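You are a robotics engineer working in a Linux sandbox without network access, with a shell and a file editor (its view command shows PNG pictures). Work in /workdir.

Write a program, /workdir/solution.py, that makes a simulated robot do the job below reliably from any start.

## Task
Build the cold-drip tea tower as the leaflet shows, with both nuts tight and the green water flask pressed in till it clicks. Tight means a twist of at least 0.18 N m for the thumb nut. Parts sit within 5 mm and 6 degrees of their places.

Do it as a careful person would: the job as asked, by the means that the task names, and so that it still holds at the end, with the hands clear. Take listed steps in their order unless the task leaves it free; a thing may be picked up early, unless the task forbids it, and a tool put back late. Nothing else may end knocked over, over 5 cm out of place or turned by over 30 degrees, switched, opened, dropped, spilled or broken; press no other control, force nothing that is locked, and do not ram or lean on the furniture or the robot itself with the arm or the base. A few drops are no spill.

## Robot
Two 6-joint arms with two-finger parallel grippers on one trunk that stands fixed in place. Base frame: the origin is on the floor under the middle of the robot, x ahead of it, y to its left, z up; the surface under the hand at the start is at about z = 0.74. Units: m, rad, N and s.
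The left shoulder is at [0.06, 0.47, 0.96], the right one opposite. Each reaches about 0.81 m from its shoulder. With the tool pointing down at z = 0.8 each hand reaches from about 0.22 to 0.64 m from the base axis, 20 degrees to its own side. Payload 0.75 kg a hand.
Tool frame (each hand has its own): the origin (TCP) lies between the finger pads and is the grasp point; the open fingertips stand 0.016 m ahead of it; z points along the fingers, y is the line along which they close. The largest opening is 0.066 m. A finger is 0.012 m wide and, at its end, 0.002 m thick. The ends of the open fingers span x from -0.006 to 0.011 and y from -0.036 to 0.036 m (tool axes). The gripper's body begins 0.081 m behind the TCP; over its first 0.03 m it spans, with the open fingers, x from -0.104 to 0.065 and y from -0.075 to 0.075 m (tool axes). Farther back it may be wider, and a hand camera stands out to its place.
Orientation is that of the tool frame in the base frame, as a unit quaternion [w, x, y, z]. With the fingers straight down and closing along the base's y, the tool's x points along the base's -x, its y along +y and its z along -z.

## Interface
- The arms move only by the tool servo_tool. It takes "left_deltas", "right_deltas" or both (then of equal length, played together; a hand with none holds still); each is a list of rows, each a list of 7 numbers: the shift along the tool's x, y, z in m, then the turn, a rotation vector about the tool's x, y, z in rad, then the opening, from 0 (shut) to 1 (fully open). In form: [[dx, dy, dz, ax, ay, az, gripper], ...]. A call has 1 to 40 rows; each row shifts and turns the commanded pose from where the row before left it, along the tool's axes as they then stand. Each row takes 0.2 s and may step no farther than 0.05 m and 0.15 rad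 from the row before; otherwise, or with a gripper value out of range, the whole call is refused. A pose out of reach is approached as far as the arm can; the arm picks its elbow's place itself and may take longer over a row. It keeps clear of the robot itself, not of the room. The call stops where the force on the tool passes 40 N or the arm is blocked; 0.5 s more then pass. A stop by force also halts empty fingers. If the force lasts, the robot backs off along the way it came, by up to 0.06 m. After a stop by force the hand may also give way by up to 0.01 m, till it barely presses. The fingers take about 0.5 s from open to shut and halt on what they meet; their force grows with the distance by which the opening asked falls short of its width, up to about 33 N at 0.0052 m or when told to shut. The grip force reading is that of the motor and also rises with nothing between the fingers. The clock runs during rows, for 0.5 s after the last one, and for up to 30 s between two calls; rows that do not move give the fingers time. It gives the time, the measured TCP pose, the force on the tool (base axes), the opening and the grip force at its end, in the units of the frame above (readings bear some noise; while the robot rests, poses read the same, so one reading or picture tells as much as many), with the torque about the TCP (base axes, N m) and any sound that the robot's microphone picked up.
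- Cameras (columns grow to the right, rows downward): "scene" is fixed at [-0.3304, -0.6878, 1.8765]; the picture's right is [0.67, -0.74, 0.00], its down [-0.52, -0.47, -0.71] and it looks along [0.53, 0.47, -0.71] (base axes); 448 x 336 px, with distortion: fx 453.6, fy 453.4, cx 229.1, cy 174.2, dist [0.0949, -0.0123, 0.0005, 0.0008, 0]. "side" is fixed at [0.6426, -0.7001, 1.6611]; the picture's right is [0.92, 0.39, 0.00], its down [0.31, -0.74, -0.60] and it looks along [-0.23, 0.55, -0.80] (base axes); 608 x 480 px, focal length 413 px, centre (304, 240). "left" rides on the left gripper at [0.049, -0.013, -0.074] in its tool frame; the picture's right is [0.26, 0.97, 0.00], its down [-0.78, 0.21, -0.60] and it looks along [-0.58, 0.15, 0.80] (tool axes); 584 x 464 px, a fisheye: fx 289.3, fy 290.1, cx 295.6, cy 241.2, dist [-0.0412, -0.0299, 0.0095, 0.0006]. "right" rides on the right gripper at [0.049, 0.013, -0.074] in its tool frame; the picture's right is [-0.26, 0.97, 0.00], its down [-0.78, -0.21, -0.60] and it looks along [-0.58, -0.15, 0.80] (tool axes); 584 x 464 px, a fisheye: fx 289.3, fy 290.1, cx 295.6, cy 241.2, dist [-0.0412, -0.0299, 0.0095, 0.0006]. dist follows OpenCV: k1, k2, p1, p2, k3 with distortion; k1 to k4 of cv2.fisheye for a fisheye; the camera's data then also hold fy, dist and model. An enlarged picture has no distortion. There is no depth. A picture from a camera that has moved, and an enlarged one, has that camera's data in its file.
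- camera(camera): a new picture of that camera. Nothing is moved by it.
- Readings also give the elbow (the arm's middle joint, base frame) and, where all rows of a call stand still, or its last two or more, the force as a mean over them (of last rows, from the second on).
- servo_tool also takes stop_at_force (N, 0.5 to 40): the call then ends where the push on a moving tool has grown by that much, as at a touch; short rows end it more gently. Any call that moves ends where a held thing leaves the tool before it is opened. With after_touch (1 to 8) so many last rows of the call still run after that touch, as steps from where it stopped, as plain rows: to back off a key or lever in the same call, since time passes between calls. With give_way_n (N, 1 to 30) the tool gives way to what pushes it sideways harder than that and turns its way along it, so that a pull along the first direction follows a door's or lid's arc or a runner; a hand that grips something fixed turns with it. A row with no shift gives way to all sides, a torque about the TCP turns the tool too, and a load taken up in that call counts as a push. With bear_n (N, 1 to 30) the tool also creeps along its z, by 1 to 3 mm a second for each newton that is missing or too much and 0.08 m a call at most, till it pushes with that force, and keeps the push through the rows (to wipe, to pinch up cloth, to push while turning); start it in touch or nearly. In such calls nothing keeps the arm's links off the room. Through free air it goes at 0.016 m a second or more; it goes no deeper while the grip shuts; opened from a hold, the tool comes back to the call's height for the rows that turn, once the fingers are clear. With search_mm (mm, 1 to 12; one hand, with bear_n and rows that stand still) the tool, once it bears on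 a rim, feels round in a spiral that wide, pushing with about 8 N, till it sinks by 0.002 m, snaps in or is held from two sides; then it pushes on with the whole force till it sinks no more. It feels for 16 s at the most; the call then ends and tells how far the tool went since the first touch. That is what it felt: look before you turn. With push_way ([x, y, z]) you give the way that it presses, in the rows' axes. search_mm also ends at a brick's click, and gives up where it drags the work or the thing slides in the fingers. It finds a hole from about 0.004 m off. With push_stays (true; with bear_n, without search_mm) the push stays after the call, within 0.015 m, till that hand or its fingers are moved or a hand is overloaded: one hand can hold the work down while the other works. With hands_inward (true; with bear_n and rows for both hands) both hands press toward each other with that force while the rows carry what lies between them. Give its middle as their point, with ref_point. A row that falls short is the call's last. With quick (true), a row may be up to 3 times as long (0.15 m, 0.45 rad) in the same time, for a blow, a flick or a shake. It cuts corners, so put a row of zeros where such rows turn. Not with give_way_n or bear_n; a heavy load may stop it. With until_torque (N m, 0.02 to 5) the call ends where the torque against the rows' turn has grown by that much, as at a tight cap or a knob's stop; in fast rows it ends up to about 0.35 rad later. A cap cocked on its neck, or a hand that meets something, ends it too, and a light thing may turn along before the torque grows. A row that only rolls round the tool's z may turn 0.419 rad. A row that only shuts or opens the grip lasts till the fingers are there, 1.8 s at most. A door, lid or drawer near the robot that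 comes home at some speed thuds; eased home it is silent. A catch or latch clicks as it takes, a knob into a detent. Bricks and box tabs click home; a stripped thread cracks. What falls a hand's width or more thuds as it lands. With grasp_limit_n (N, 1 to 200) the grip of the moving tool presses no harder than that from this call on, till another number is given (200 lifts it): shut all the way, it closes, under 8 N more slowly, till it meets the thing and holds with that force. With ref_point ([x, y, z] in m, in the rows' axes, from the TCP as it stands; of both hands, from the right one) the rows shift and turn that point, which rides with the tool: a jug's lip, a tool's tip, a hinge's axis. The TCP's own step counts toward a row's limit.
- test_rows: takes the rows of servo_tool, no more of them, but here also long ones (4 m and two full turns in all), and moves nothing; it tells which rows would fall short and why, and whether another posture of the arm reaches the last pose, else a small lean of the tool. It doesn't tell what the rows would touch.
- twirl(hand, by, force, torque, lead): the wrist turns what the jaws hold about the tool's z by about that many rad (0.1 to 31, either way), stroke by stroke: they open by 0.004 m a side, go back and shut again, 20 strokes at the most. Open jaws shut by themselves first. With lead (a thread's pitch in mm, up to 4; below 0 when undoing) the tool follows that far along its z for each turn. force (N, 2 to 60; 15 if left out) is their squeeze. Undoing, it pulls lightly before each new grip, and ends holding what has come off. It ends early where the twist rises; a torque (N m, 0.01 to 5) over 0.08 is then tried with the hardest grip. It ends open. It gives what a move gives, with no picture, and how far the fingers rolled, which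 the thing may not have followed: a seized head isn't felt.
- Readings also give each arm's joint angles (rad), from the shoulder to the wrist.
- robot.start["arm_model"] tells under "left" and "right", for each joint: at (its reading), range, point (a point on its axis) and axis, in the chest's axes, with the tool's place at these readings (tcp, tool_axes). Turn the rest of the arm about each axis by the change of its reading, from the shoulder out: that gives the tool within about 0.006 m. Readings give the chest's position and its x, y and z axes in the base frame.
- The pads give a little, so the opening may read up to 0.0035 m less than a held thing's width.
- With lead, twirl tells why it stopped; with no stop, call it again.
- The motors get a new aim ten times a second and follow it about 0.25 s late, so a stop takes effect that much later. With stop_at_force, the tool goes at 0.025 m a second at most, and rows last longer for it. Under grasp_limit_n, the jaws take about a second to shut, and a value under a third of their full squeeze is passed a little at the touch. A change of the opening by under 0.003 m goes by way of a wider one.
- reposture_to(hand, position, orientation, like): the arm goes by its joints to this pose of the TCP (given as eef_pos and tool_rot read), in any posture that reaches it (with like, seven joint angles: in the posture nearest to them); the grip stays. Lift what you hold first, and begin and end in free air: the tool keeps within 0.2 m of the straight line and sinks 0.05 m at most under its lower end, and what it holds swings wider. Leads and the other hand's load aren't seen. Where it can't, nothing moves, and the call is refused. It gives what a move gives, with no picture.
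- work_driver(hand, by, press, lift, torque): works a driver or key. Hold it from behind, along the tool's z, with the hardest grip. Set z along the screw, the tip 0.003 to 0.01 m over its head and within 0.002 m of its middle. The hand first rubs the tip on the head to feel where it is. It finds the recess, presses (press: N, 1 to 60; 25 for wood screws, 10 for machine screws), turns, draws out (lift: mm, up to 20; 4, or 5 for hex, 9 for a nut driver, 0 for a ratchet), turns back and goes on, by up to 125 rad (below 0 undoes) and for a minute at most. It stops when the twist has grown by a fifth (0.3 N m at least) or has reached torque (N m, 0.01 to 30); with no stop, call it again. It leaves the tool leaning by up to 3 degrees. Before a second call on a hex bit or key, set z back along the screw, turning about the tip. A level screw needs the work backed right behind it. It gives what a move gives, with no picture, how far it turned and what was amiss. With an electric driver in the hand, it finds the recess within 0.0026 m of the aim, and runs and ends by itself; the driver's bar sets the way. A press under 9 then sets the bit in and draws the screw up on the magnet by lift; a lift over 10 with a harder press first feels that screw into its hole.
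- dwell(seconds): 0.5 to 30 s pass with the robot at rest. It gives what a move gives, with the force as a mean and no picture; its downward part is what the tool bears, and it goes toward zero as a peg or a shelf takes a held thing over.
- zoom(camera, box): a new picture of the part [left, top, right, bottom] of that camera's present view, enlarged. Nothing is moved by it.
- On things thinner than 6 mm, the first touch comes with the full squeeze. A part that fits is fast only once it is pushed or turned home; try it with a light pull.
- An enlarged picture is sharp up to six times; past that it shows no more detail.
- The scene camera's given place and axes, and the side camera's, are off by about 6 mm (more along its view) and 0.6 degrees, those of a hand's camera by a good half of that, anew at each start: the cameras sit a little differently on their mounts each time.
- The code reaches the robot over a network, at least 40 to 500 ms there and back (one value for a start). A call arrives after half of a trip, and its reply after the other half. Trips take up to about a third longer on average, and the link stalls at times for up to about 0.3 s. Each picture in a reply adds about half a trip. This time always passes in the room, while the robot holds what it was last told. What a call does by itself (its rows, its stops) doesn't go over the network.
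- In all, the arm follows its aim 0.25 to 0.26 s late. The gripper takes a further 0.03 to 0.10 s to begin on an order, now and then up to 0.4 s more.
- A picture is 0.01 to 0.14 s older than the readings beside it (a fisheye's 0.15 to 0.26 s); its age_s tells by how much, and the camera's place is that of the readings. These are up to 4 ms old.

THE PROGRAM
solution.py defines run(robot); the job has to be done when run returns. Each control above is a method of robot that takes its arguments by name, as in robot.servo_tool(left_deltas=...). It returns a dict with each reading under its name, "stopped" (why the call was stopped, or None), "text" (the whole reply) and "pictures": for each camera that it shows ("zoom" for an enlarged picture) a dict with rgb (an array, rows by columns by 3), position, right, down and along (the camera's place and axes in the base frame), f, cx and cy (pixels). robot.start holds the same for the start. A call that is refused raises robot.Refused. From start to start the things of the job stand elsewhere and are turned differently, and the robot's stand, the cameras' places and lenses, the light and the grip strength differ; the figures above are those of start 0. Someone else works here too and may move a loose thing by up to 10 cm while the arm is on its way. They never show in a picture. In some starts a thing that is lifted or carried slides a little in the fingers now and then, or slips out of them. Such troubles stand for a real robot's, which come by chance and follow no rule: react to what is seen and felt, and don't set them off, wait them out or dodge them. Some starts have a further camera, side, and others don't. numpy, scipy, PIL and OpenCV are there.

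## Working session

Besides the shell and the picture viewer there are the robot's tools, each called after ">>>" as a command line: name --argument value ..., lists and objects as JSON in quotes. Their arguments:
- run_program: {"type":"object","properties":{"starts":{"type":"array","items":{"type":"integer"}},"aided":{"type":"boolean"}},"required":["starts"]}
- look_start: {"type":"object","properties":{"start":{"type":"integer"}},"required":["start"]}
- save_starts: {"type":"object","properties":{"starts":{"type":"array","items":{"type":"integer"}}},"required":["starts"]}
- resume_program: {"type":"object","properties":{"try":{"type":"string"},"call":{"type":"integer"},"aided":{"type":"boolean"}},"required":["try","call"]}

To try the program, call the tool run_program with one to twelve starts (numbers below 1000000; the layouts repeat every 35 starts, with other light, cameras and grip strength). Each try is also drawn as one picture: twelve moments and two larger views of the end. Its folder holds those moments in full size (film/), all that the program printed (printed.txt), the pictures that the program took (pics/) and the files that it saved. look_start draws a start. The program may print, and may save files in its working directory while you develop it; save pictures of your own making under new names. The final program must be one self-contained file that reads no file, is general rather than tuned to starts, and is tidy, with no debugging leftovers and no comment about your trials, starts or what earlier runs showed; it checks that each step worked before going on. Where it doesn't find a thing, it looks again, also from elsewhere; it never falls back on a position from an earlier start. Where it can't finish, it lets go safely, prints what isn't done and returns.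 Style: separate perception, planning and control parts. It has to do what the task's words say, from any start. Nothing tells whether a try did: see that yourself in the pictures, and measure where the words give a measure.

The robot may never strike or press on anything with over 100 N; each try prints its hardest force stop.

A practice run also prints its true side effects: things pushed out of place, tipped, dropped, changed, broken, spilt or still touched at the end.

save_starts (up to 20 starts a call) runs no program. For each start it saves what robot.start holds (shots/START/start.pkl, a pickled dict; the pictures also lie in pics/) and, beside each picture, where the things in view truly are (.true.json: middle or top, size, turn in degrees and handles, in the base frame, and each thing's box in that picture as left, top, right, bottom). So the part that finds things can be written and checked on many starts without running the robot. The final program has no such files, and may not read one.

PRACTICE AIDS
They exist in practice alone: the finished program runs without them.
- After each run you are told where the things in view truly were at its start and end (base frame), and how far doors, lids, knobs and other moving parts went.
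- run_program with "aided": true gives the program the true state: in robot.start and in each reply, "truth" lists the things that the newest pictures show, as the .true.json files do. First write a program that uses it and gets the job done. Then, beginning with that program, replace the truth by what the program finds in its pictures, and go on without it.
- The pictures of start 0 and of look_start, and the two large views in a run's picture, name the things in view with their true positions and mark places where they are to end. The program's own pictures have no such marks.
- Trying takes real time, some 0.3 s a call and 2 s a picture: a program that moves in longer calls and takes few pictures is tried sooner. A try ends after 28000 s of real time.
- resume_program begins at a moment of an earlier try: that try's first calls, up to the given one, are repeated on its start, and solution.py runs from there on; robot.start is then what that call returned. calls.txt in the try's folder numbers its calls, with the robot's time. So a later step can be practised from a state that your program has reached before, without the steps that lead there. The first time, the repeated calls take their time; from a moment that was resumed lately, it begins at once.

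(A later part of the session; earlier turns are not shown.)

```bash
cd /workdir; cat src/40_scene.py; cat dev/hooks.py
```

```text
# ======================================================================================
# Perception: what stands where
# ======================================================================================

TABLE_AREA = np.array([[0.2, -0.72], [0.9, 0.66]])
ON_TABLE = spread_of(10 * MM, 0.1 * MM, 0.001, 0.2)
FALLEN = spread_of(10 * MM, 2 * MM, 0.05, 0.2)
ON_TOWER = spread_of(1 * MM, 0.5 * MM, 0.006, 0.01)
IN_HAND = spread_of(3 * MM, 3 * MM, 0.04, 0.03)
CAMERA_PLAY = spread_of(1 * MM, 1 * MM, 0.003, 0.003)
SHOWS_FROM_AFAR, SHOWS = 0.33, 0.45


def play_of(views):
    return {view.station: CAMERA_PLAY for view in views}


def best_views(thing, views, count):
    def worth(view):
        shown = len(view.free_cells(carry(thing.frame, thing.solid.skin))[0])
        return shown / length(view.eye - thing.middle)
    return [view for view in sorted(views, key=worth)[-count:] if worth(view) > 0]


def gap_between(first, second):
    return second.distance(carry(first.frame, first.solid.skin)).min()


def overlap(first, second):
    return (length(first.middle - second.middle) < first.solid.reach + second.solid.reach
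            and min(gap_between(first, second), gap_between(second, first)) < -0.5 * MM)


class Scene:
    """The parts found so far, and the leaflet, which is in the arms' way.

    `built` gives the pose in which each part of the tower belongs, the plinth first.
    """

    def __init__(self, chains):
        self.calibration = Calibration(chains)
        self.things, self.built = [], {}
        self.furniture = [Placed(PLATFORM, pose()),
                          Placed(box((200, 1000), (-800, 800), (700, 840)), pose())]

    def all_of(self, kind):
        return [thing for thing in self.things if thing.kind is kind]

    def missing(self):
        return [kind for kind, count in STOCK.items() for _ in range(count - len(self.all_of(kind)))]

    def loose(self, *kinds):
        return [thing for thing in self.things if thing.kind in kinds and thing not in self.built]

    def forget(self, thing):
        self.things.remove(thing)
        self.built.pop(thing, None)

    def straighten(self):
        """Takes the tower, which sways a little under a hand, to stand straight again."""
        for thing, frame in self.built.items():
            thing.frame = frame

    def take_stock(self, views):
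        """Calibrates the arms and finds the parts, both from the same views."""
        self.calibration.solve(views)
        for _ in range(2):
            if self.missing() and self.search(views, *TABLE_AREA):
                spreads = dict.fromkeys(self.things, ON_TABLE)
                Fit(self.things, views, self.things, spreads, self.calibration).solve(2 * MM)
        self.furniture[1:] = [self._leaflet(self.calibration.landmarks)]

    def search(self, views, low, high, fallen=False):
        """Looks for the missing parts in an area of the table; returns those it finds."""
        overview, found = Overview(views, low, high), []
        guesses = [guess for kind in dict.fromkeys(self.missing())
                   for rest in (kind.rests if fallen else [kind.rest])
                   for guess in overview.candidates(kind, rest, 3 * STOCK[kind])]
        guesses = [thing for score, thing in sorted(guesses, key=lambda guess: -guess[0]) if score > 0.15]
        while guesses := [guess for guess in guesses if guess.kind in self.missing()
                          and not any(overlap(guess, other) for other in self.things)]:
            rivals = [guess for guess in guesses if guess is guesses[0]
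                      or fallen and guess.kind is guesses[0].kind and overlap(guess, guesses[0])]
            shares = [self.refit(rival, best_views(rival, views, 6)) for rival in rivals]
            if max(shares) > SHOWS_FROM_AFAR:
                found.append(rivals[np.argmax(shares)])
                self.things.append(found[-1])
            guesses = [guess for guess in guesses if guess not in rivals]
        return found

    def refit(self, thing, views):
        """Measures a loose part anew; tells how well it shows."""
        laid_out = np.allclose(thing.frame[2], raised(thing.kind.rest, TABLE_Z)[2], atol=0.003)
        spread, before = ON_TABLE if laid_out else FALLEN, thing.frame
        Fit([thing], views, self.things, {thing: spread}).solve(2.5 * MM, 1 * MM)
        share = Fit([thing], views, self.things, {thing: spread, **play_of(views)}).solve(1 * MM).support(thing)
        thing.spin_like(before)
        self.find_knob(thing, views)
        for view in views:
            view.station.update()
        return share

    def find_knob(self, thing, views):
        """Turns the dripper, which is round but for its dark knob, till that fits the pictures."""
        def evidence(angle):
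            frame = spun(thing.frame, angle)
            outlines = outlines_of([Thing(KNOB, frame)], views, [Thing(DRIPPER, frame), *others])
            return 3 * np.cos(angle) + sum(
                (outline.support() - 0.4) @ (0.5 + 2 * outline.tangents[:, 1] ** 2)
                + np.tanh(outline.darkness() - 0.2).sum() for outline in outlines)

        if thing.kind is DRIPPER:
            others, best = [other for other in self.things if other is not thing], 0
            for angles in (np.arange(-np.pi, np.pi, 0.03), np.linspace(-0.02, 0.02, 5)):
                best = max(best + angles, key=evidence)
            thing.frame = spun(thing.frame, best)

    def confirm(self, thing, views):
        """Tells whether a loose part is about where it was; if so, it is measured anew."""
        before = thing.frame
        if self.refit(thing, views) < SHOWS:
            thing.frame = before
        return thing.frame is not before

    def measure_at_tower(self, thing, views, pivot):
        """Measures a part at the tower against what is built; tells how well it shows."""
        self.straighten()
        self.track(thing, [view for view in views if view.fisheye is not None], pivot)
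        others = [other for other in self.built if other is not thing]
        spreads = {thing: IN_HAND, **dict.fromkeys(others[1:], ON_TOWER), **play_of(views)}
        share = Fit([thing] + others, views, self.things, spreads).solve(1.5 * MM).support(thing)
        self.find_knob(thing, views)
        return share

    def track(self, thing, views, pivot):
        """Finds a part again that may have slid or swung about the y axis of `pivot`."""
        expected, random, best = thing.frame, np.random.default_rng(0), (-1, None)
        for attempt in range(24):
            slip = random.normal(0, [4 * MM, MM, 4 * MM, 0.05, 0.15, 0.05]) * np.sqrt(attempt / 8)
            thing.frame = pivot @ nudged(pose(), slip) @ inverse(pivot) @ expected
            Fit([thing], views, self.things, {thing: 2 * IN_HAND}).solve(3 * MM, 1 * MM)
            fit = Fit([thing], views, self.things, {thing: IN_HAND, **play_of(views)}).solve(0.8 * MM, 0.5 * MM)
            best = max(best, (fit.support(thing), thing.frame), key=lambda found: found[0])
            for view in views:
                view.station.update()
            if best[0] > 0.75 - 0.012 * attempt:
                break
        thing.frame = best[1]

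    @staticmethod
    def _leaflet(landmarks):
        """A block behind the leaning plane on which most of the high landmarks lie."""
        points = landmarks[(np.abs(landmarks - [0.8, 0.1, 0.92]) < [0.25, 0.6, 0.13]).all(1)]
        if len(points) < 20:
            return Placed(box((680, 1000), (-150, 500), (740, 1040)), pose())
        trios = points[np.random.default_rng(0).integers(len(points), size=(200, 3))]
        normals = unit(np.cross(trios[:, 1] - trios[:, 0], trios[:, 2] - trios[:, 0]))
        close = np.abs(((points - trios[:, :1]) * normals[:, None]).sum(2)) < 4 * MM
        points = points[close[(close.sum(1) * (length(normals) > 0.9)).argmax()]]
        normal = np.linalg.svd(points - points.mean(0), full_matrices=False)[2][2]
        normal *= np.sign(normal[0])
        across = unit(np.cross(UP, normal))
        frame = pose(points.mean(0), np.c_[normal, across, np.cross(normal, across)])
        local = within(frame, points) / MM
        return Placed(box((-2, 150), (local[:, 1].min() - 25, local[:, 1].max() + 25),
                          (-300, local[:, 2].max() + 25)), frame)


"development instruments: logs, overlays, checkpoints"
import os
os.environ['OMP_NUM_THREADS']=os.environ['OPENBLAS_NUM_THREADS']='1'
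import sys, time, pickle, json, functools, traceback, shutil, numpy as np, cv2
import sol as S, draw, util
from sol import *
cv2.setNumThreads(1)
np.set_printoptions(precision=1,suppress=True,linewidth=200)
class G: support=0; calls=0; t=0; depth=0; job=None; truth={}; n=0; t0=time.time(); f=None; opt={}
def log(*a):
    if G.f is None: G.f=open('log.txt','w')
    print(f'{G.calls:4d} {G.t:5.0f} '+' '*G.depth,*a,file=G.f,flush=True)
class Proxy:
    def __init__(s,r): s.r=r;s.start=r.start;s.Refused=r.Refused
    def __getattr__(s,n):
        def f(**k):
            G.calls+=1
            try: r=getattr(s.r,n)(**k)
            except s.r.Refused as e: log('REFUSED',n,e);raise
            G.t=r.get('time',G.t)
            extra=[l for l in r['text'].split('\n') if l and not l.startswith(('left_','right_','chest','time','truth','left joints allow','right joints allow'))]
            if n not in('camera','zoom') and (extra or r['stopped']): log('TEXT',n,r['stopped'],extra)
            if 'truth' in r: G.truth=r['truth']
            G.last=r
            return r
        return f
def wrapm(cls,name,before=None,after=None):
    if not hasattr(cls,name): return
    old=getattr(cls,name)
    @functools.wraps(old)
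    def f(*a,**k):
        if before: before(*a,**k)
        G.depth+=1
        try: r=old(*a,**k)
        except Setback as e:
            if not hasattr(e,'seen'): e.seen=1;log('SETBACK',name,e)
            raise
        finally: G.depth-=1
        if after: after(r,*a,**k)
        return r
    setattr(cls,name,f)
def state(job):
    sc=job.scene
    return dict(things=[(t.kind.name,t.frame) for t in sc.things],built={sc.things.index(t):f for t,f in sc.built.items()},
        furniture=[(p.solid.corners,p.frame) for p in sc.furniture],cal=(sc.calibration.mean,sc.calibration.information),
        arms={h:dict({k:v for k,v in a.__dict__.items() if k not in('robot','chain','held','partner')},chain=(a.chain.mount,a.chain.errors,a.chain.shoulder),held=sc.things.index(a.held) if a.held in sc.things else None) for h,a in job.hands.arms.items()},
        calls=G.calls,extra={k:v for k,v in job.__dict__.items() if isinstance(v,(int,float,str,set))})
def restore(st,robot=None):
    K={k.name:k for k in STOCK};things=[Thing(K[n],f) for n,f in st['things']]
    def init(a,robot,h):
        d=dict(st['arms'][h]);m,e,sh=d.pop('chain');a.lead=np.zeros(6);a.adrift=True;a.held_gap=0;a.__dict__.update(d);a.robot=robot;a.chain=Chain(h,sh,m);a.chain.errors=np.r_[e,np.zeros(len(a.chain.errors)-len(e))]
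        a.held=None if d['held'] is None else things[d['held']]
    old=Arm.__init__;Arm.__init__=init
    try: job=Job(robot)
    finally: Arm.__init__=old
    sc=job.scene;sc.things=things;sc.built={things[i]:st['built'][i] if isinstance(st['built'],dict) else things[i].frame for i in st['built']};sc.furniture=[Placed(Hull(c/MM),f) for c,f in st['furniture']]
    sc.calibration.mean,sc.calibration.information=st['cal'];job.__dict__.update(st['extra']);G.calls=st['calls']
    return job
def packviews(views):
    sts=list(dict.fromkeys(v.station for v in views))
    return dict(stations=[(s.chain.side,s.q,s.gap,s.other[1],s.other[2]) for s in sts],
      views=[(sts.index(v.station),cv2.imencode('.jpg',v.rgb,[1,97,cv2.IMWRITE_JPEG_SAMPLING_FACTOR,cv2.IMWRITE_JPEG_SAMPLING_FACTOR_444])[1],v.focal,v.centre+.5,v.fisheye) for v in views])
def unpackviews(d,job):
    C={h:a.chain for h,a in job.hands.arms.items()};O={'left':'right','right':'left'}
    sts=[Station((C[h],q,g),(C[O[h]],q2,g2)) for h,q,g,q2,g2 in d['stations']]
    return [View(dict(rgb=cv2.imdecode(j,1),f=f[0],fy=f[1],cx=c[0],cy=c[1],dist=k,model='fisheye' if k is not None else None),sts[i]) for i,j,f,c,k in d['views']]
def record(tag,views,**k):
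    os.makedirs('m',exist_ok=True);G.n+=1
    pickle.dump(dict(state=state(G.job),views=packviews(views),truth=G.truth,**k),open(f'm/{G.calls:04d}_{tag}.pkl','wb'))
def load(path):
    d=pickle.load(open(path,'rb'));job=restore(d['state']);return d,job,unpackviews(d['views'],job)
def checkpoint(tag):
    os.makedirs('ck',exist_ok=True);pickle.dump(state(G.job),open(f'ck/{G.calls}.pkl','wb'));log('CHECKPOINT',tag,f'real {time.time()-G.t0:.0f} cpu {time.process_time():.0f} {time.strftime("%H:%M")}')
def short(t): return t.kind.name.split()[-1] if 'shelf' not in t.kind.name else t.kind.name[:5]
def desc(s):
    T=s.tool;q=G.job.planner.chains[s.side].joints(T,s.flipped)
    return f"{s.side[0]} c{s.cost:.1f} t{np.degrees(np.arccos(-T[2,2]))*(1 if T[2,0]<=0 else -1):.0f} {f'sw{np.degrees(s.sweep):.0f} ' if s.sweep else ''}at {np.round(T[:3,3]*1e3).astype(int)} q{q}"
def true_of(t):
    T=G.truth['things'] if isinstance(G.truth,dict) and 'things' in G.truth else G.truth
    c=[x for x in T or [] if t.kind.name in x['name']]
    if not c: return ''
    x=min(c,key=lambda x:length(t.middle-x['centre']));return f"true {np.array(x['centre'])*1e3} y{x.get('yaw')} t{x.get('tilt')}"+(str({k:v for k,v in x.items() if k not in('name','centre','yaw','box','size','boxes','tilt','foot_top_z')} or ''))
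def install():
    locked(Scene,'take_stock');locked(Scene,'search')
    wrapm(Job,'do',lambda j,st,*a:checkpoint(f'STEP {st.kind.name}'))
    wrapm(Scene,'take_stock',lambda s,v:record('stock',v),lambda r,s,v:log('missing',[k.name for k in s.missing()]))
    wrapm(Job,'make',lambda j,m,*a:log('plan',m.how,short(m.thing),desc(m.take),'>',desc(m.put)))
    def c0(s,t,v,*a,**k):
        G.before=t.frame
        if s.built: record('confirm_'+short(t),v,thing=(t.kind.name,t.frame))
    wrapm(Scene,'confirm',c0,lambda r,s,t,v,*a,**k:log('confirm',short(t),r,f'{G.support:.2f}',difference(t.frame,G.before)*1e3,t.middle*1e3))
    def s0(s,v,*a,**k):
        if s.built: record('search',v,args=a,kw=k)
    wrapm(Scene,'search',s0,lambda r,s,*a,**k:s.built and log('search',[(short(t),t.middle*1e3,int(np.degrees(np.arccos(t.frame[2,2]*.999999)))) for t in r]))
    wrapm(Fit,'support',None,lambda r,*a:setattr(G,'support',r))
    def m0(s,t,v,*a,**k): G.before=t.frame;record('tower_'+short(t),v,thing=s.things.index(t),args=a,kw=k)
    wrapm(Scene,'measure_at_tower',m0)
    wrapm(Fitting,'measure',None,lambda r,f,*a,**k:log('measure',short(f.thing),f'{G.support:.2f}','change',difference(f.thing.frame,G.before)*1e3,'off seat',difference(f.thing.frame,f.seat())*1e3,true_of(f.thing)))
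    wrapm(Arm,'lower',None,lambda r,a,g,p,*x,**k:log('lower',a.side[0],'miss',a.miss(g,p)*1e3,'F',a.force))
    def bf(r,s,a,m): G.seg=getattr(G,'seg',[])+[(m*100,r*100)]
    wrapm(Screwing,'beyond_friction',None,bf)
    def sk(r,s,a,st): x=np.array(G.seg).round().astype(int).T;G.seg=[];log('stroke',round(np.degrees(r[0])),'M',x[0],'net',x[1],true_of(s.thing))
    wrapm(Screwing,'stroke',None,sk)
    wrapm(Planner,'turning',None,lambda r,*a:log('turning',desc(r)))
    wrapm(Arm,'square_up',None,lambda r,a,g,p,*x,**k:log('square',a.side[0],'miss',a.miss(g,p)*1e3))
    wrapm(Arm,'set_gap',None,lambda r,a,*x,**k:log('gap',a.side[0],x,f'{a.gap*1e3:.1f}'))
    wrapm(Arm,'travel',None,lambda r,a,p,*x,**k:log('travel',a.side[0],len(p),'dq',(a.q-p[-1])*1e3))
    wrapm(Arm,'_reposture',None,lambda r,a,q:log('reposture',a.side[0],'dq',(a.q-q)*1e3))
    wrapm(Arm,'nudge',None,lambda r,a,w,sw=(0,0,0),*x,**k:log('. nudge',a.side[0],w@about_z(a.q[0])*1e3,np.array(sw)*1e3 if np.any(sw) else '','went',r@about_z(a.q[0])*1e3,'F',a.force@about_z(a.q[0]),f'{a.borne:.1f}'))
def st_done(job): return job.done or len(job.scene.built)-1
def run(robot,resume=None,body=None):
    shutil.copy('/workdir/dev/sol.py','sol_used.py');install();robot=Proxy(robot)
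    G.job=job=restore(pickle.load(open(resume,'rb')),robot) if resume else Job(robot)
    if resume and job.scene.built: job.take_stock=lambda:0;job.done=st_done(job)
    try: body(job) if body else job.run()
    except BaseException: log(traceback.format_exc());print(traceback.format_exc()[-600:])
    checkpoint('END')
def resync(job,calls):
    "for a resume at a moment without its own checkpoint"
    G.calls=calls
    for a in job.hands.arms.values():
        a.held=None;a._read(a.robot.start);a.command=a.chain.motor_pose(a.q-a.sag);a.adrift=True;a.opening=min(1,a.gap/FULL_GAP)
def locked(cls,name):
    import fcntl,ctypes
    old=getattr(cls,name)
    def f(*a,**k):
        if getattr(G,'lock',0): return old(*a,**k)
        with open(f'/tmp/heavy{os.getpid()%2}.lock','w') as h:
            fcntl.flock(h,fcntl.LOCK_EX);G.lock=1
            try: return old(*a,**k)
            finally: G.lock=0;ctypes.CDLL(None).malloc_trim(0)
    setattr(cls,name,f)
```

```bash
cd /workdir; cat src/50_plan.py
```

```text
# ======================================================================================
# Planning: the leaflet's steps and the ways to hold each part
# ======================================================================================

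class Setback(Exception):
    """Something did not go as planned; the step has to be tried again."""


class Lost(Setback):
    """A part has slipped from the fingers or isn't where it was; it has to be looked for."""

    def __init__(self, thing, how):
        super().__init__(f"the {thing.kind.name} {how}")
        self.thing = thing


class Step(NamedTuple):
    """A part goes onto a `support`: its foot comes `height` mm above the support's foot
    and `aside` mm along the plinth from the middle, after `depth` mm of sliding in
    and, before that, `lead_in` mm of passing over something loosely."""

    kind: Kind
    support: Kind
    height: float
    depth: float
    aside: float = 0
    lead_in: float = 0


STEPS = (
    Step(POST, PLINTH, 6, 24, POST_OFFSET),
    Step(POST, PLINTH, 6, 24, -POST_OFFSET),
    Step(CARAFE, PLINTH, 25, 5),
    Step(FUNNEL, CARAFE, 77, 8),
    Step(SQUARE_SHELF, POST, 134, 118, lead_in=25),
    Step(CHAMBER, SQUARE_SHELF, -2.5, 14.5),
    Step(SIEVE, CHAMBER, 27, 48),
    Step(TEA_BALL, SIEVE, 53, 5),
    Step(SPREADER, SIEVE, 51.5, 6.5),
    Step(ROUND_SHELF, POST, 252, 25),
    Step(NUT, POST, 271.5, 5.5, POST_OFFSET),
    Step(NUT, POST, 271.5, 5.5, -POST_OFFSET),
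    Step(DRIPPER, ROUND_SHELF, -6, 18),
    Step(FLASK, DRIPPER, 27.5, 12.5),
    Step(LID, FLASK, 81, 7))


class Grasp(NamedTuple):
    """The tool's pose in a part's frame, the width held, and how much it is disliked."""

    frame: np.ndarray
    width: float
    cost: float


def grasps(width, spots, tilts, azimuths=(0,), pad=9):
    """Grasps with the point `pad` mm ahead of the TCP at each (x, z, cost) of a part."""
    return [Grasp(pose(np.array([x, 0, z]) * MM, aimed(np.radians(azimuth), np.radians(tilt)))
                  @ pose(np.array([-3, 0, -pad]) * MM), width * MM, cost)
            for x, z, cost in spots for tilt in tilts for azimuth in azimuths]


ANY_TILT = range(-90, 91, 10)
STEEP_TILT = range(-50, 51, 10)
GRASPS = {
    POST: grasps(22, [(0, 112, 0), (0, 85, 0.3), (0, 60, 0.8)], range(-130, 131, 10)),
    CARAFE: grasps(50, [(0, 77, 0)], ANY_TILT),
    FUNNEL: grasps(54, [(0, 14, 0)], ANY_TILT),
    SQUARE_SHELF: grasps(56, [(-x, 10, 0) for x in (60, 68, 76)], (30, 40, 45, 50, 55), pad=11)
    + grasps(56, [(-x, 10, 1.5 + x / 60) for x in (0, 40)], STEEP_TILT, pad=11),
    CHAMBER: grasps(54, [(0, 58, 0)], ANY_TILT),
    SIEVE: grasps(54, [(0, 56, 0)], ANY_TILT, pad=11),
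    TEA_BALL: grasps(27, [(0, 14, 0)], STEEP_TILT, pad=11),
    SPREADER: grasps(52, [(0, 14, 0)], ANY_TILT, pad=11),
    ROUND_SHELF: grasps(56, [(-x, 10, x / 60) for x in (0, 20, 40, 60, 76)], STEEP_TILT, pad=11),
    NUT: grasps(27.5, [(0, 11, 0)], ANY_TILT, pad=11),
    DRIPPER: grasps(44, [(0, 31, 0)], ANY_TILT, [a + b for a in (90, 270) for b in range(-45, 46, 15)]),
    FLASK: grasps(60, [(0, 68, 0)], ANY_TILT),
    LID: grasps(16, [(0, 23, 0)], (*STEEP_TILT, 55, 60, 65), pad=11)}
HOOKS = grasps(0, [(0, 0, 0)], (-45, -35, 35, 45), range(0, 360, 15), pad=16)

STROKES = ((np.pi * 5 / 6, 0.0), (np.pi * 2 / 3, 0.2), (np.pi / 2, 0.6), (np.pi / 3, 1.6))  # sweep, cost


def opening_for(width):
    return min(width + 20 * MM, FULL_GAP)


def lookalikes(kind, frame):
    """The poses in which a part looks the same as in `frame`."""
    angles = np.arange(0, 2 * np.pi - 0.01, kind.period or np.pi / 12)
    return np.array([spun(frame, angle) for angle in angles])


# ======================================================================================
# Planning: room for the arms
# ======================================================================================

def strain(q):
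    """How awkward postures are for fine work; infinite where they are unfit for it."""
    room = np.concatenate([np.minimum(q - JOINT_LOW, JOINT_HIGH - q) - 0.05,
                           (q[..., 2:3] - 0.45) / 2, (np.abs(q[..., 4:5]) - 0.22) / 2], -1)
    cost = np.exp(-room / 0.12).sum(-1) + 0.06 * (q[..., [3, 5]] ** 2).sum(-1) + 0.3 * (q[..., 4] < 0)
    return np.where((room > 0).all(-1), cost, np.inf)


@functools.cache
def skin_of(solid, step):
    return solid.skin(step)


class Clearance:
    """Tells how much room one arm, and what it holds, has to spare among obstacles."""

    PLENTY = 30 * MM

    def __init__(self, chain, gap, obstacles, load=None, floor=TABLE_Z):
        self.chain, self.obstacles, self.floor = chain, list(obstacles), floor
        self.middles = np.array([obstacle.middle for obstacle in self.obstacles])
        self.reaches = np.array([obstacle.solid.reach for obstacle in self.obstacles])
        skins = [carry(piece.frame, skin_of(piece.solid, (7 if k < 4 else 12) * MM))
                 for k, piece in enumerate(hand_pieces(chain.side, gap))]
        self.hand = np.vstack(skins)
        self.margins = np.interp(self.hand[:, 2], [-0.16, -0.08, 0], np.array([10, 4, 0.5]) * MM)
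        if load is not None:
            self.hand = np.vstack([self.hand, carry(load.frame, load.solid.skin)])
            self.margins = np.r_[self.margins, np.zeros(len(load.solid.skin))]
        self.limb = skin_of(ARM_PIECE, 24 * MM)
        self.margins = np.r_[self.margins, np.full(len(self.limb), 12 * MM)]

    def at(self, q):
        points = np.vstack([carry(self.chain.tool(q), self.hand),
                            carry(self.chain.limbs(q)[0], self.limb)])
        room = min(self.PLENTY, (points[:, 2] - self.floor - self.margins).min())
        near = cdist(self.middles, points) < self.reaches[:, None] + self.PLENTY
        for k in np.flatnonzero(near.any(1)):
            room = min(room, (self.obstacles[k].distance(points[near[k]]) - self.margins[near[k]]).min())
        return room

    def path(self, start, goal):
        """Postures that lead from `start` to `goal` with room to spare."""
        ends = np.array([start, goal])
        allowed = np.array([self.at(start), self.at(goal)]) - 2 * MM

        def travel(a, b):
            return length((b - a) * [0.6, 0.6, 0.45, 0.15, 0.2, 0.1])

        def free(a, b, room):
            count = int(travel(a, b) / 0.02) + 2
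            shares = np.linspace(0, 1, count)[np.argsort((np.arange(count) * 0.618 + 0.5) % 1)]
            return all(self.at(q) >= min(room, *(allowed + 0.15 * travel(ends, q)))
                       for q in a + shares[:, None] * (b - a))

        for room, count in ((20 * MM, 60), (12 * MM, 250)):
            stops = self._detours(start, goal, count)
            stops = np.vstack([ends] + [q for q in stops if self.at(q) >= room])
            cost, checked = travel(stops[:, None], stops) + 0.03, set()
            for _ in range(6 * count):
                total, previous = dijkstra(cost, indices=1, return_predecessors=True)
                if np.isinf(total[0]):
                    break
                route = [0]
                while route[-1] != 1:
                    route.append(previous[route[-1]])
                for a, b in itertools.pairwise(route):
                    if (a, b) not in checked and not free(stops[a], stops[b], room):
                        cost[a, b] = cost[b, a] = 0
                        break
                    checked.add((a, b))
                else:
                    return stops[route[1:]]
        raise Setback(f"the {self.chain.side} arm has no free path")

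    def _detours(self, start, goal, count):
        """Postures above and behind both ends, and scattered between them."""
        random, stops = np.random.default_rng(count), []
        for q in (start, goal):
            tool = self.chain.tool(q)
            stops += [self.chain.joints(raised(tool, up) @ pose((0, 0, -back)), q[4] < 0)
                      for up in (0, 0.04, 0.1, 0.2) for back in (0, 0.05, 0.12) if up or back]
        between = start + np.clip(random.uniform(-0.2, 1.2, (count, 1)), 0, 1) * (goal - start)
        stops = np.vstack([stops, between + random.normal([0, -0.3, 0.1, 0, 0, 0], 0.3, (count, 6))])
        return stops[((stops > JOINT_LOW + 0.08) & (stops < JOINT_HIGH - 0.08)).all(1)
                     & (stops[:, 2] > 0.5) & (np.abs(stops[:, 4]) > 0.25) & (stops[:, 1] > -0.9)]


# ======================================================================================
# Planning: taking, setting down and watching
# ======================================================================================

class Stance(NamedTuple):
    """How an arm holds a part where it stands.

    It comes and goes by `rise` straight above, and can turn the part clockwise by `sweep`.
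    """

    cost: float
    side: str
    grasp: Grasp
    part: np.ndarray
    flipped: bool
    rise: float
    sweep: float

    @property
    def tool(self):
        return self.part @ self.grasp.frame


class Move(NamedTuple):
    """A part is fitted, set down elsewhere or towed, from one stance to the other."""

    cost: float
    how: str
    thing: Thing
    take: Stance
    put: Stance


def cheapest(choices):
    return min(filter(None, choices), key=lambda choice: choice.cost, default=None)


def towed(frame, hook, way, count):
    """The poses of a flat part as its point `hook` is drawn along the table, `way` at a time."""
    frames = [frame]
    for _ in range(count):
        lever = frame[:3, :3] @ hook
        axes = about_z(np.cross(lever, way)[2] / (0.08 ** 2 + lever @ lever)) @ frame[:3, :3]
        frames.append(frame := pose(carry(frame, hook) + way - axes @ hook, axes))
    return frames


def passes(part, rise, sweep, spacing):
    """Poses that a part passes as it is raised, and as it is turned."""
    return np.array([raised(part, height) for height in np.linspace(0, rise, 2 + int(rise / spacing))]
                    + [spun(part, -angle) for angle in np.arange(sweep, 0, -10 * spacing)])


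class Planner:
    def __init__(self, scene, chains):
        self.scene, self.chains = scene, chains
        self.failures = collections.Counter()

    def obstacles(self, *left_out):
        return self.scene.furniture + [thing for thing in self.scene.things if thing not in left_out]

    def shun(self, stance):
        """Makes a way of holding a part that has failed less welcome."""
        self.failures[stance.side, id(stance.grasp)] += 1

    def supposing(self, gone=(), steps=()):
        """A planner for the scene without some things, and with some more steps done."""
        other = copy.copy(self)
        other.scene = scene = copy.copy(self.scene)
        scene.things, scene.built = [thing for thing in scene.things if thing not in gone], dict(scene.built)
        for step in steps:
            scene.things.append(Thing(step.kind, other.seat(step)))
            scene.built[scene.things[-1]] = scene.things[-1].frame
        return other

    def seat(self, step):
        """The pose in which a step's part belongs, on the parts as they now stand."""
        plinth = self.scene.all_of(PLINTH)[0].frame
        yaw = wrap(heading(plinth[:3, 0]) + np.pi / 2, np.pi) - np.pi / 2
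        place = carry(pose(plinth[:3, 3], about_z(yaw)), np.array([step.aside, 0, step.height]) * MM)
        spots = np.array([carry(thing.frame, UP * step.height * MM) for thing in self.scene.built
                          if thing.kind is step.support])
        if step.support is POST and not step.aside:
            place, yaw = spots.mean(0), yaw + wrap(heading(spots[1] - spots[0]) - yaw, np.pi)
        elif step.support is not PLINTH:
            place = spots[length((spots - place)[:, :2]).argmin()]
        return pose(place, about_z(yaw))

    def stances(self, side, thing, grasp, frame, rise, sweeps):
        """The stances within an arm's reach for a part at `frame`, the easiest first."""
        parts = lookalikes(thing.kind, frame)
        tools = parts @ grasp.frame
        parts, found = parts[(np.abs(tools[:, 2, 1]) < 0.14) & (tools[:, 2, 2] < 0.4)], []
        for (sweep, extra), flipped in itertools.product(sweeps, (False, True)):
            postures = self.chains[side].joints(passes(parts, rise, sweep, 0.04) @ grasp.frame, flipped)
            found += [Stance(cost + extra + self.failures[side, id(grasp)], side, grasp, part, flipped, rise, sweep)
                      for cost, part in zip(strain(postures).max(0), parts) if cost < np.inf]
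        return sorted(found, key=lambda stance: stance.cost)

    def roomy(self, thing, stances):
        """The best of these stances, now with the cost of its crampedness; None if none fits."""
        best = None
        if stances:
            chain = self.chains[stances[0].side]
            clearance = Clearance(chain, opening_for(stances[0].grasp.width), self.obstacles(thing))
        for stance in stances:
            if best and stance.cost > best.cost - 0.3:
                break
            room = np.inf
            for part in passes(stance.part, stance.rise, stance.sweep, 0.03):
                if room > 0:
                    room = min(room, clearance.at(chain.joints(part @ stance.grasp.frame, stance.flipped)))
            cost = stance.cost + np.exp(-room / (4 * MM))
            if room > 0 and (not best or cost < best.cost):
                best = stance._replace(cost=cost)
        return best

    @staticmethod
    def rise_over(thing, grasp, frame, depth):
        """How far the hand must rise to have its fingertips above a part, or the part out."""
        top = carry(frame, thing.solid.skin)[:, 2].max()
        sunk = max(top - carry(frame @ grasp.frame, PAD)[2], 0)
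        if not depth:
            return sunk + 40 * MM
        return max(depth, sunk * (thing.kind is not POST)) + 25 * MM

    def options(self, thing, frame, depth=0.0, sweeps=((0.0, 0.0),)):
        """For each arm and grasp, the stances in reach for a part that is `depth` deep in at `frame`."""
        return {(side, k): self.stances(side, thing, grasp, frame, self.rise_over(thing, grasp, frame, depth), sweeps)
                for side in self.chains for k, grasp in enumerate(GRASPS[thing.kind])}

    def can_take(self, thing, frame, limit=np.inf):
        """Whether there is a stance, cheaper than the limit, for a part at `frame`."""
        stances = (self.roomy(thing, stances) for stances in self.options(thing, frame).values())
        return any(stance and stance.cost < limit for stance in stances)

    def turning(self, nut):
        """The best stance in which to turn a nut that stands on its stud."""
        options = self.options(nut, nut.frame, 5 * MM, STROKES).values()
        stances = [stance for stances in options if (stance := self.roomy(nut, stances))]
        if not stances:
            raise Setback("no arm can turn the nut")
        return min(stances, key=lambda stance: stance.cost + stance.tool[2, 2])

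    def carry_between(self, thing, sources, targets, known):
        """The cheapest pair of stances with one grasp, and its cost."""
        def checked(stances):
            if id(stances) not in known:
                known[id(stances)] = stances, self.roomy(thing, stances)
            return known[id(stances)][1]

        def least(key):
            return sources[key][0].cost + targets[key][0].cost + sources[key][0].grasp.cost

        best, tries = (np.inf, None, None), 0
        for key in sorted((key for key in sources if sources[key] and targets[key]), key=least):
            if least(key) > best[0] or tries > 8:
                break
            if (put := checked(targets[key])) and (take := checked(sources[key])):
                tries += 1
                if take.cost + put.cost + take.grasp.cost < best[0]:
                    best = take.cost + put.cost + take.grasp.cost, take, put
        return best

    def next_move(self, step):
        """A move that brings one of the step's parts on its way, or takes another out of its way."""
        things = self.scene.loose(step.kind)
        if move := cheapest(self.transfer(thing, step) for thing in things) or self.tow(things[0]):
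            return move
        others = [other for other in self.scene.loose(*GRASPS) if other is not things[0]]
        for other in sorted(others, key=lambda other: gap_between(things[0], other))[:4]:
            without = self.supposing(gone=[other])
            if (without.transfer(things[0], step) or without.tow(things[0])) and (move := self.aside(other)):
                return move
        raise Setback(f"no arm can bring the {step.kind.name}")

    def hemmed_in(self):
        """The loose parts that the growing tower will make hard to reach."""
        loose, steps = self.scene.loose(*GRASPS), STEPS[len(self.scene.built) - 1:]
        now = self.supposing(loose)
        for index, step in enumerate(steps):
            later = self.supposing(loose, steps[:index])
            for thing in self.scene.loose(step.kind):
                if not later.can_take(thing, thing.frame, 2.0) and now.can_take(thing, thing.frame, 2.0):
                    yield thing

    def transfer(self, thing, step):
        """The move that fits a part; None if there is none.

        Where no arm can both take and fit it with ease, it is first set down elsewhere.
        """
        seat, depth, known = self.seat(step), (step.depth + step.lead_in) * MM, {}
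        at_seat = length((thing.frame - seat)[:2, 3]) < 15 * MM
        sources = self.options(thing, thing.frame, depth * at_seat)
        targets = self.options(thing, seat, depth)
        cost, take, put = self.carry_between(thing, sources, targets, known)
        best, found = Move(cost - 3.0, "fit", thing, take, put), 0
        for spot in self.free_spots(thing) if cost > 5.0 and self.can_take(thing, thing.frame) else ():
            between = self.options(thing, spot)
            onward = min(self.carry_between(thing, between, targets, known)[0], 20 + 100 * abs(spot[1, 3]))
            if onward < best.cost:
                cost, take, put = self.carry_between(thing, sources, between, known)
                found += onward + cost < 20
                best = cheapest([best, Move(onward + cost / 2, "set down", thing, take, put)])
            if found >= 12:
                break
        return best if best.take else None

    def aside(self, thing):
        """A move that sets a part down in a roomy place, in easy reach; None if there is none."""
        sources, known, obstacles = self.options(thing, thing.frame), {}, self.obstacles(thing)

        def crowding(frame):
            gaps = [gap_between(Thing(thing.kind, frame), other) - 0.08 * (other in self.scene.built)
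                    for other in obstacles + [thing]]
            return np.exp(-np.array(gaps) / 0.04).sum() + 0.5 * (abs(frame[1, 3]) < 0.2)

        spots = sorted(self.free_spots(thing, 0.5), key=crowding)[:12]
        pairs = [(crowding(spot), *self.carry_between(thing, sources, self.options(thing, spot), known))
                 for spot in spots]
        return cheapest(Move(3 * crowded + cost, "set down", thing, take, put)
                        for crowded, cost, take, put in pairs if take)

    def tow(self, thing):
        """A move that draws a shelf into reach by one of its holes; None if there is none."""
        wrists = np.array([carry(grasp.frame, -UP * HAND_LENGTH) for grasp in GRASPS[thing.kind]])
        shoulders = [chain.shoulder for chain in self.chains.values()]

        def stretch_to(frame):
            return cdist(carry(frame, np.vstack([wrists, wrists * [-1, 1, 1]])), shoulders).min()

        def room_at(frame):
            return min(gap_between(Thing(thing.kind, frame), other) for other in self.obstacles(thing))

        ends, least = [], min(12 * MM, room_at(thing.frame))
        homeward = heading(min(shoulders - thing.middle, key=length))
        for hole, azimuth in itertools.product(thing.solid.holes, homeward + np.radians(range(-50, 51, 10))):
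            hook = np.r_[hole.centre, 8 * MM if hole.half[0] > 10 * MM else 11 * MM]
            for count, frame in enumerate(towed(thing.frame, hook, about_z(azimuth)[:, 0] * 10 * MM, 24)):
                if room_at(frame) < least:
                    break
                if count % 2 and stretch_to(frame) < stretch_to(thing.frame) - 20 * MM:
                    ends.append((40 * max(stretch_to(frame), 0.52) + count / 20 + 3 * MM / hole.half[0],
                                 carry(thing.frame, hook), carry(frame, hook), frame))
        for cost, start, end, frame in sorted(ends, key=lambda end: end[0]):
            if take := self.hooking(thing, start, end):
                grasp = take.grasp._replace(frame=inverse(frame) @ pose(end) @ take.grasp.frame)
                return Move(cost, "tow", thing, take, take._replace(part=frame, grasp=grasp))
        return None

    def hooking(self, thing, start, end):
        """A stance in which the shut fingers can go from one point to another; None if there is none."""
        track = np.array([pose(point + UP * up) for point in np.linspace(start, end, 6) for up in (0, 40 * MM)])
        for side, chain in self.chains.items():
            choices = [(strain(postures).max() + self.failures[side, id(hook)], hook, flipped, postures)
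                       for hook in HOOKS for flipped in (False, True)
                       for postures in [chain.joints(track @ hook.frame, flipped)]]
            clearance = Clearance(chain, 0, self.obstacles(thing))
            for cost, hook, flipped, postures in sorted(choices, key=lambda choice: choice[0]):
                if cost < np.inf and all(clearance.at(q) > 2.5 * MM for q in postures):
                    return Stance(cost, side, hook, track[0], flipped, 40 * MM, 0.0)
        return None

    def free_spots(self, thing, width=0.3):
        """Poses on the table, clear of everything, where a part may be set down for a while."""
        kind, random = thing.kind, np.random.default_rng(0)
        guesses = random.uniform([0.27, -width, -np.pi], [0.52, width, np.pi], (900 if kind.period else 150, 3))
        obstacles, count = self.obstacles(thing), 0
        for x, y, yaw in guesses[np.argsort(length(np.abs(guesses[:, :2]) - [0.35, width - 0.3]))]:
            spot = Thing(kind, pose((x, y, TABLE_Z), about_z(yaw)) @ kind.rest)
            if (count < 150 and carry(spot.frame, kind.shape.skin)[:, 0].min() > 0.25
                    and all(gap_between(spot, other) > 20 * MM for other in obstacles)):
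                count += 1
                yield spot.frame

    def viewpoint(self, side, gap, spots, obstacles, azimuths, slope):
        """The cost and the posture of a good view of the spots; no posture if there is none.

        The camera should look along one of the azimuths, and down at about that slope.
        """
        chain, middle, random = self.chains[side], spots.mean(0), np.random.default_rng(1)
        nearest = 0.15 + 0.8 * length(spots - middle).max()
        low, high = [-np.pi, slope - 0.4, nearest, -np.pi, -0.3], [np.pi, slope + 0.5, nearest + 0.2, np.pi, 0.4]
        guesses = random.uniform(low, high, (4000, 5))
        angles = np.c_[guesses[:, 0], np.pi / 2 + guesses[:, 1], guesses[:, 3]]
        looks = Rotation.from_euler("ZYZ", angles)
        cameras = np.tile(pose(), (len(guesses), 1, 1))
        cameras[:, :3, 3] = middle - looks.apply(UP) * guesses[:, 2:3]
        cameras[:, :3, :3] = (looks * Rotation.from_euler("X", -guesses[:, 4:])).as_matrix()
        postures = chain.joints(cameras @ inverse(chain.eye()))
        cost = strain(postures) + 8 * (guesses[:, 2] - nearest) + 2 * (guesses[:, 1] - slope) ** 2
        cost += 2.5 * (1 - np.cos(guesses[:, :1] - azimuths).max(1))
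        clearance, best = Clearance(chain, gap, obstacles), (np.inf, None)
        for k in np.argsort(cost)[:250]:
            if cost[k] >= best[0]:
                break
            if clearance.at(postures[k]) >= 25 * MM:
                hidden = unit(within(cameras[k], spots))[:, 2] < 0.75
                for screen in obstacles + arm_pieces(chain, postures[k], gap)[:2]:
                    hidden |= screen.hides(spots, cameras[k, :3, 3], 0)
                if cost[k] + 4 * hidden.mean() < best[0]:
                    best = cost[k] + 4 * hidden.mean(), postures[k]
        return best
```

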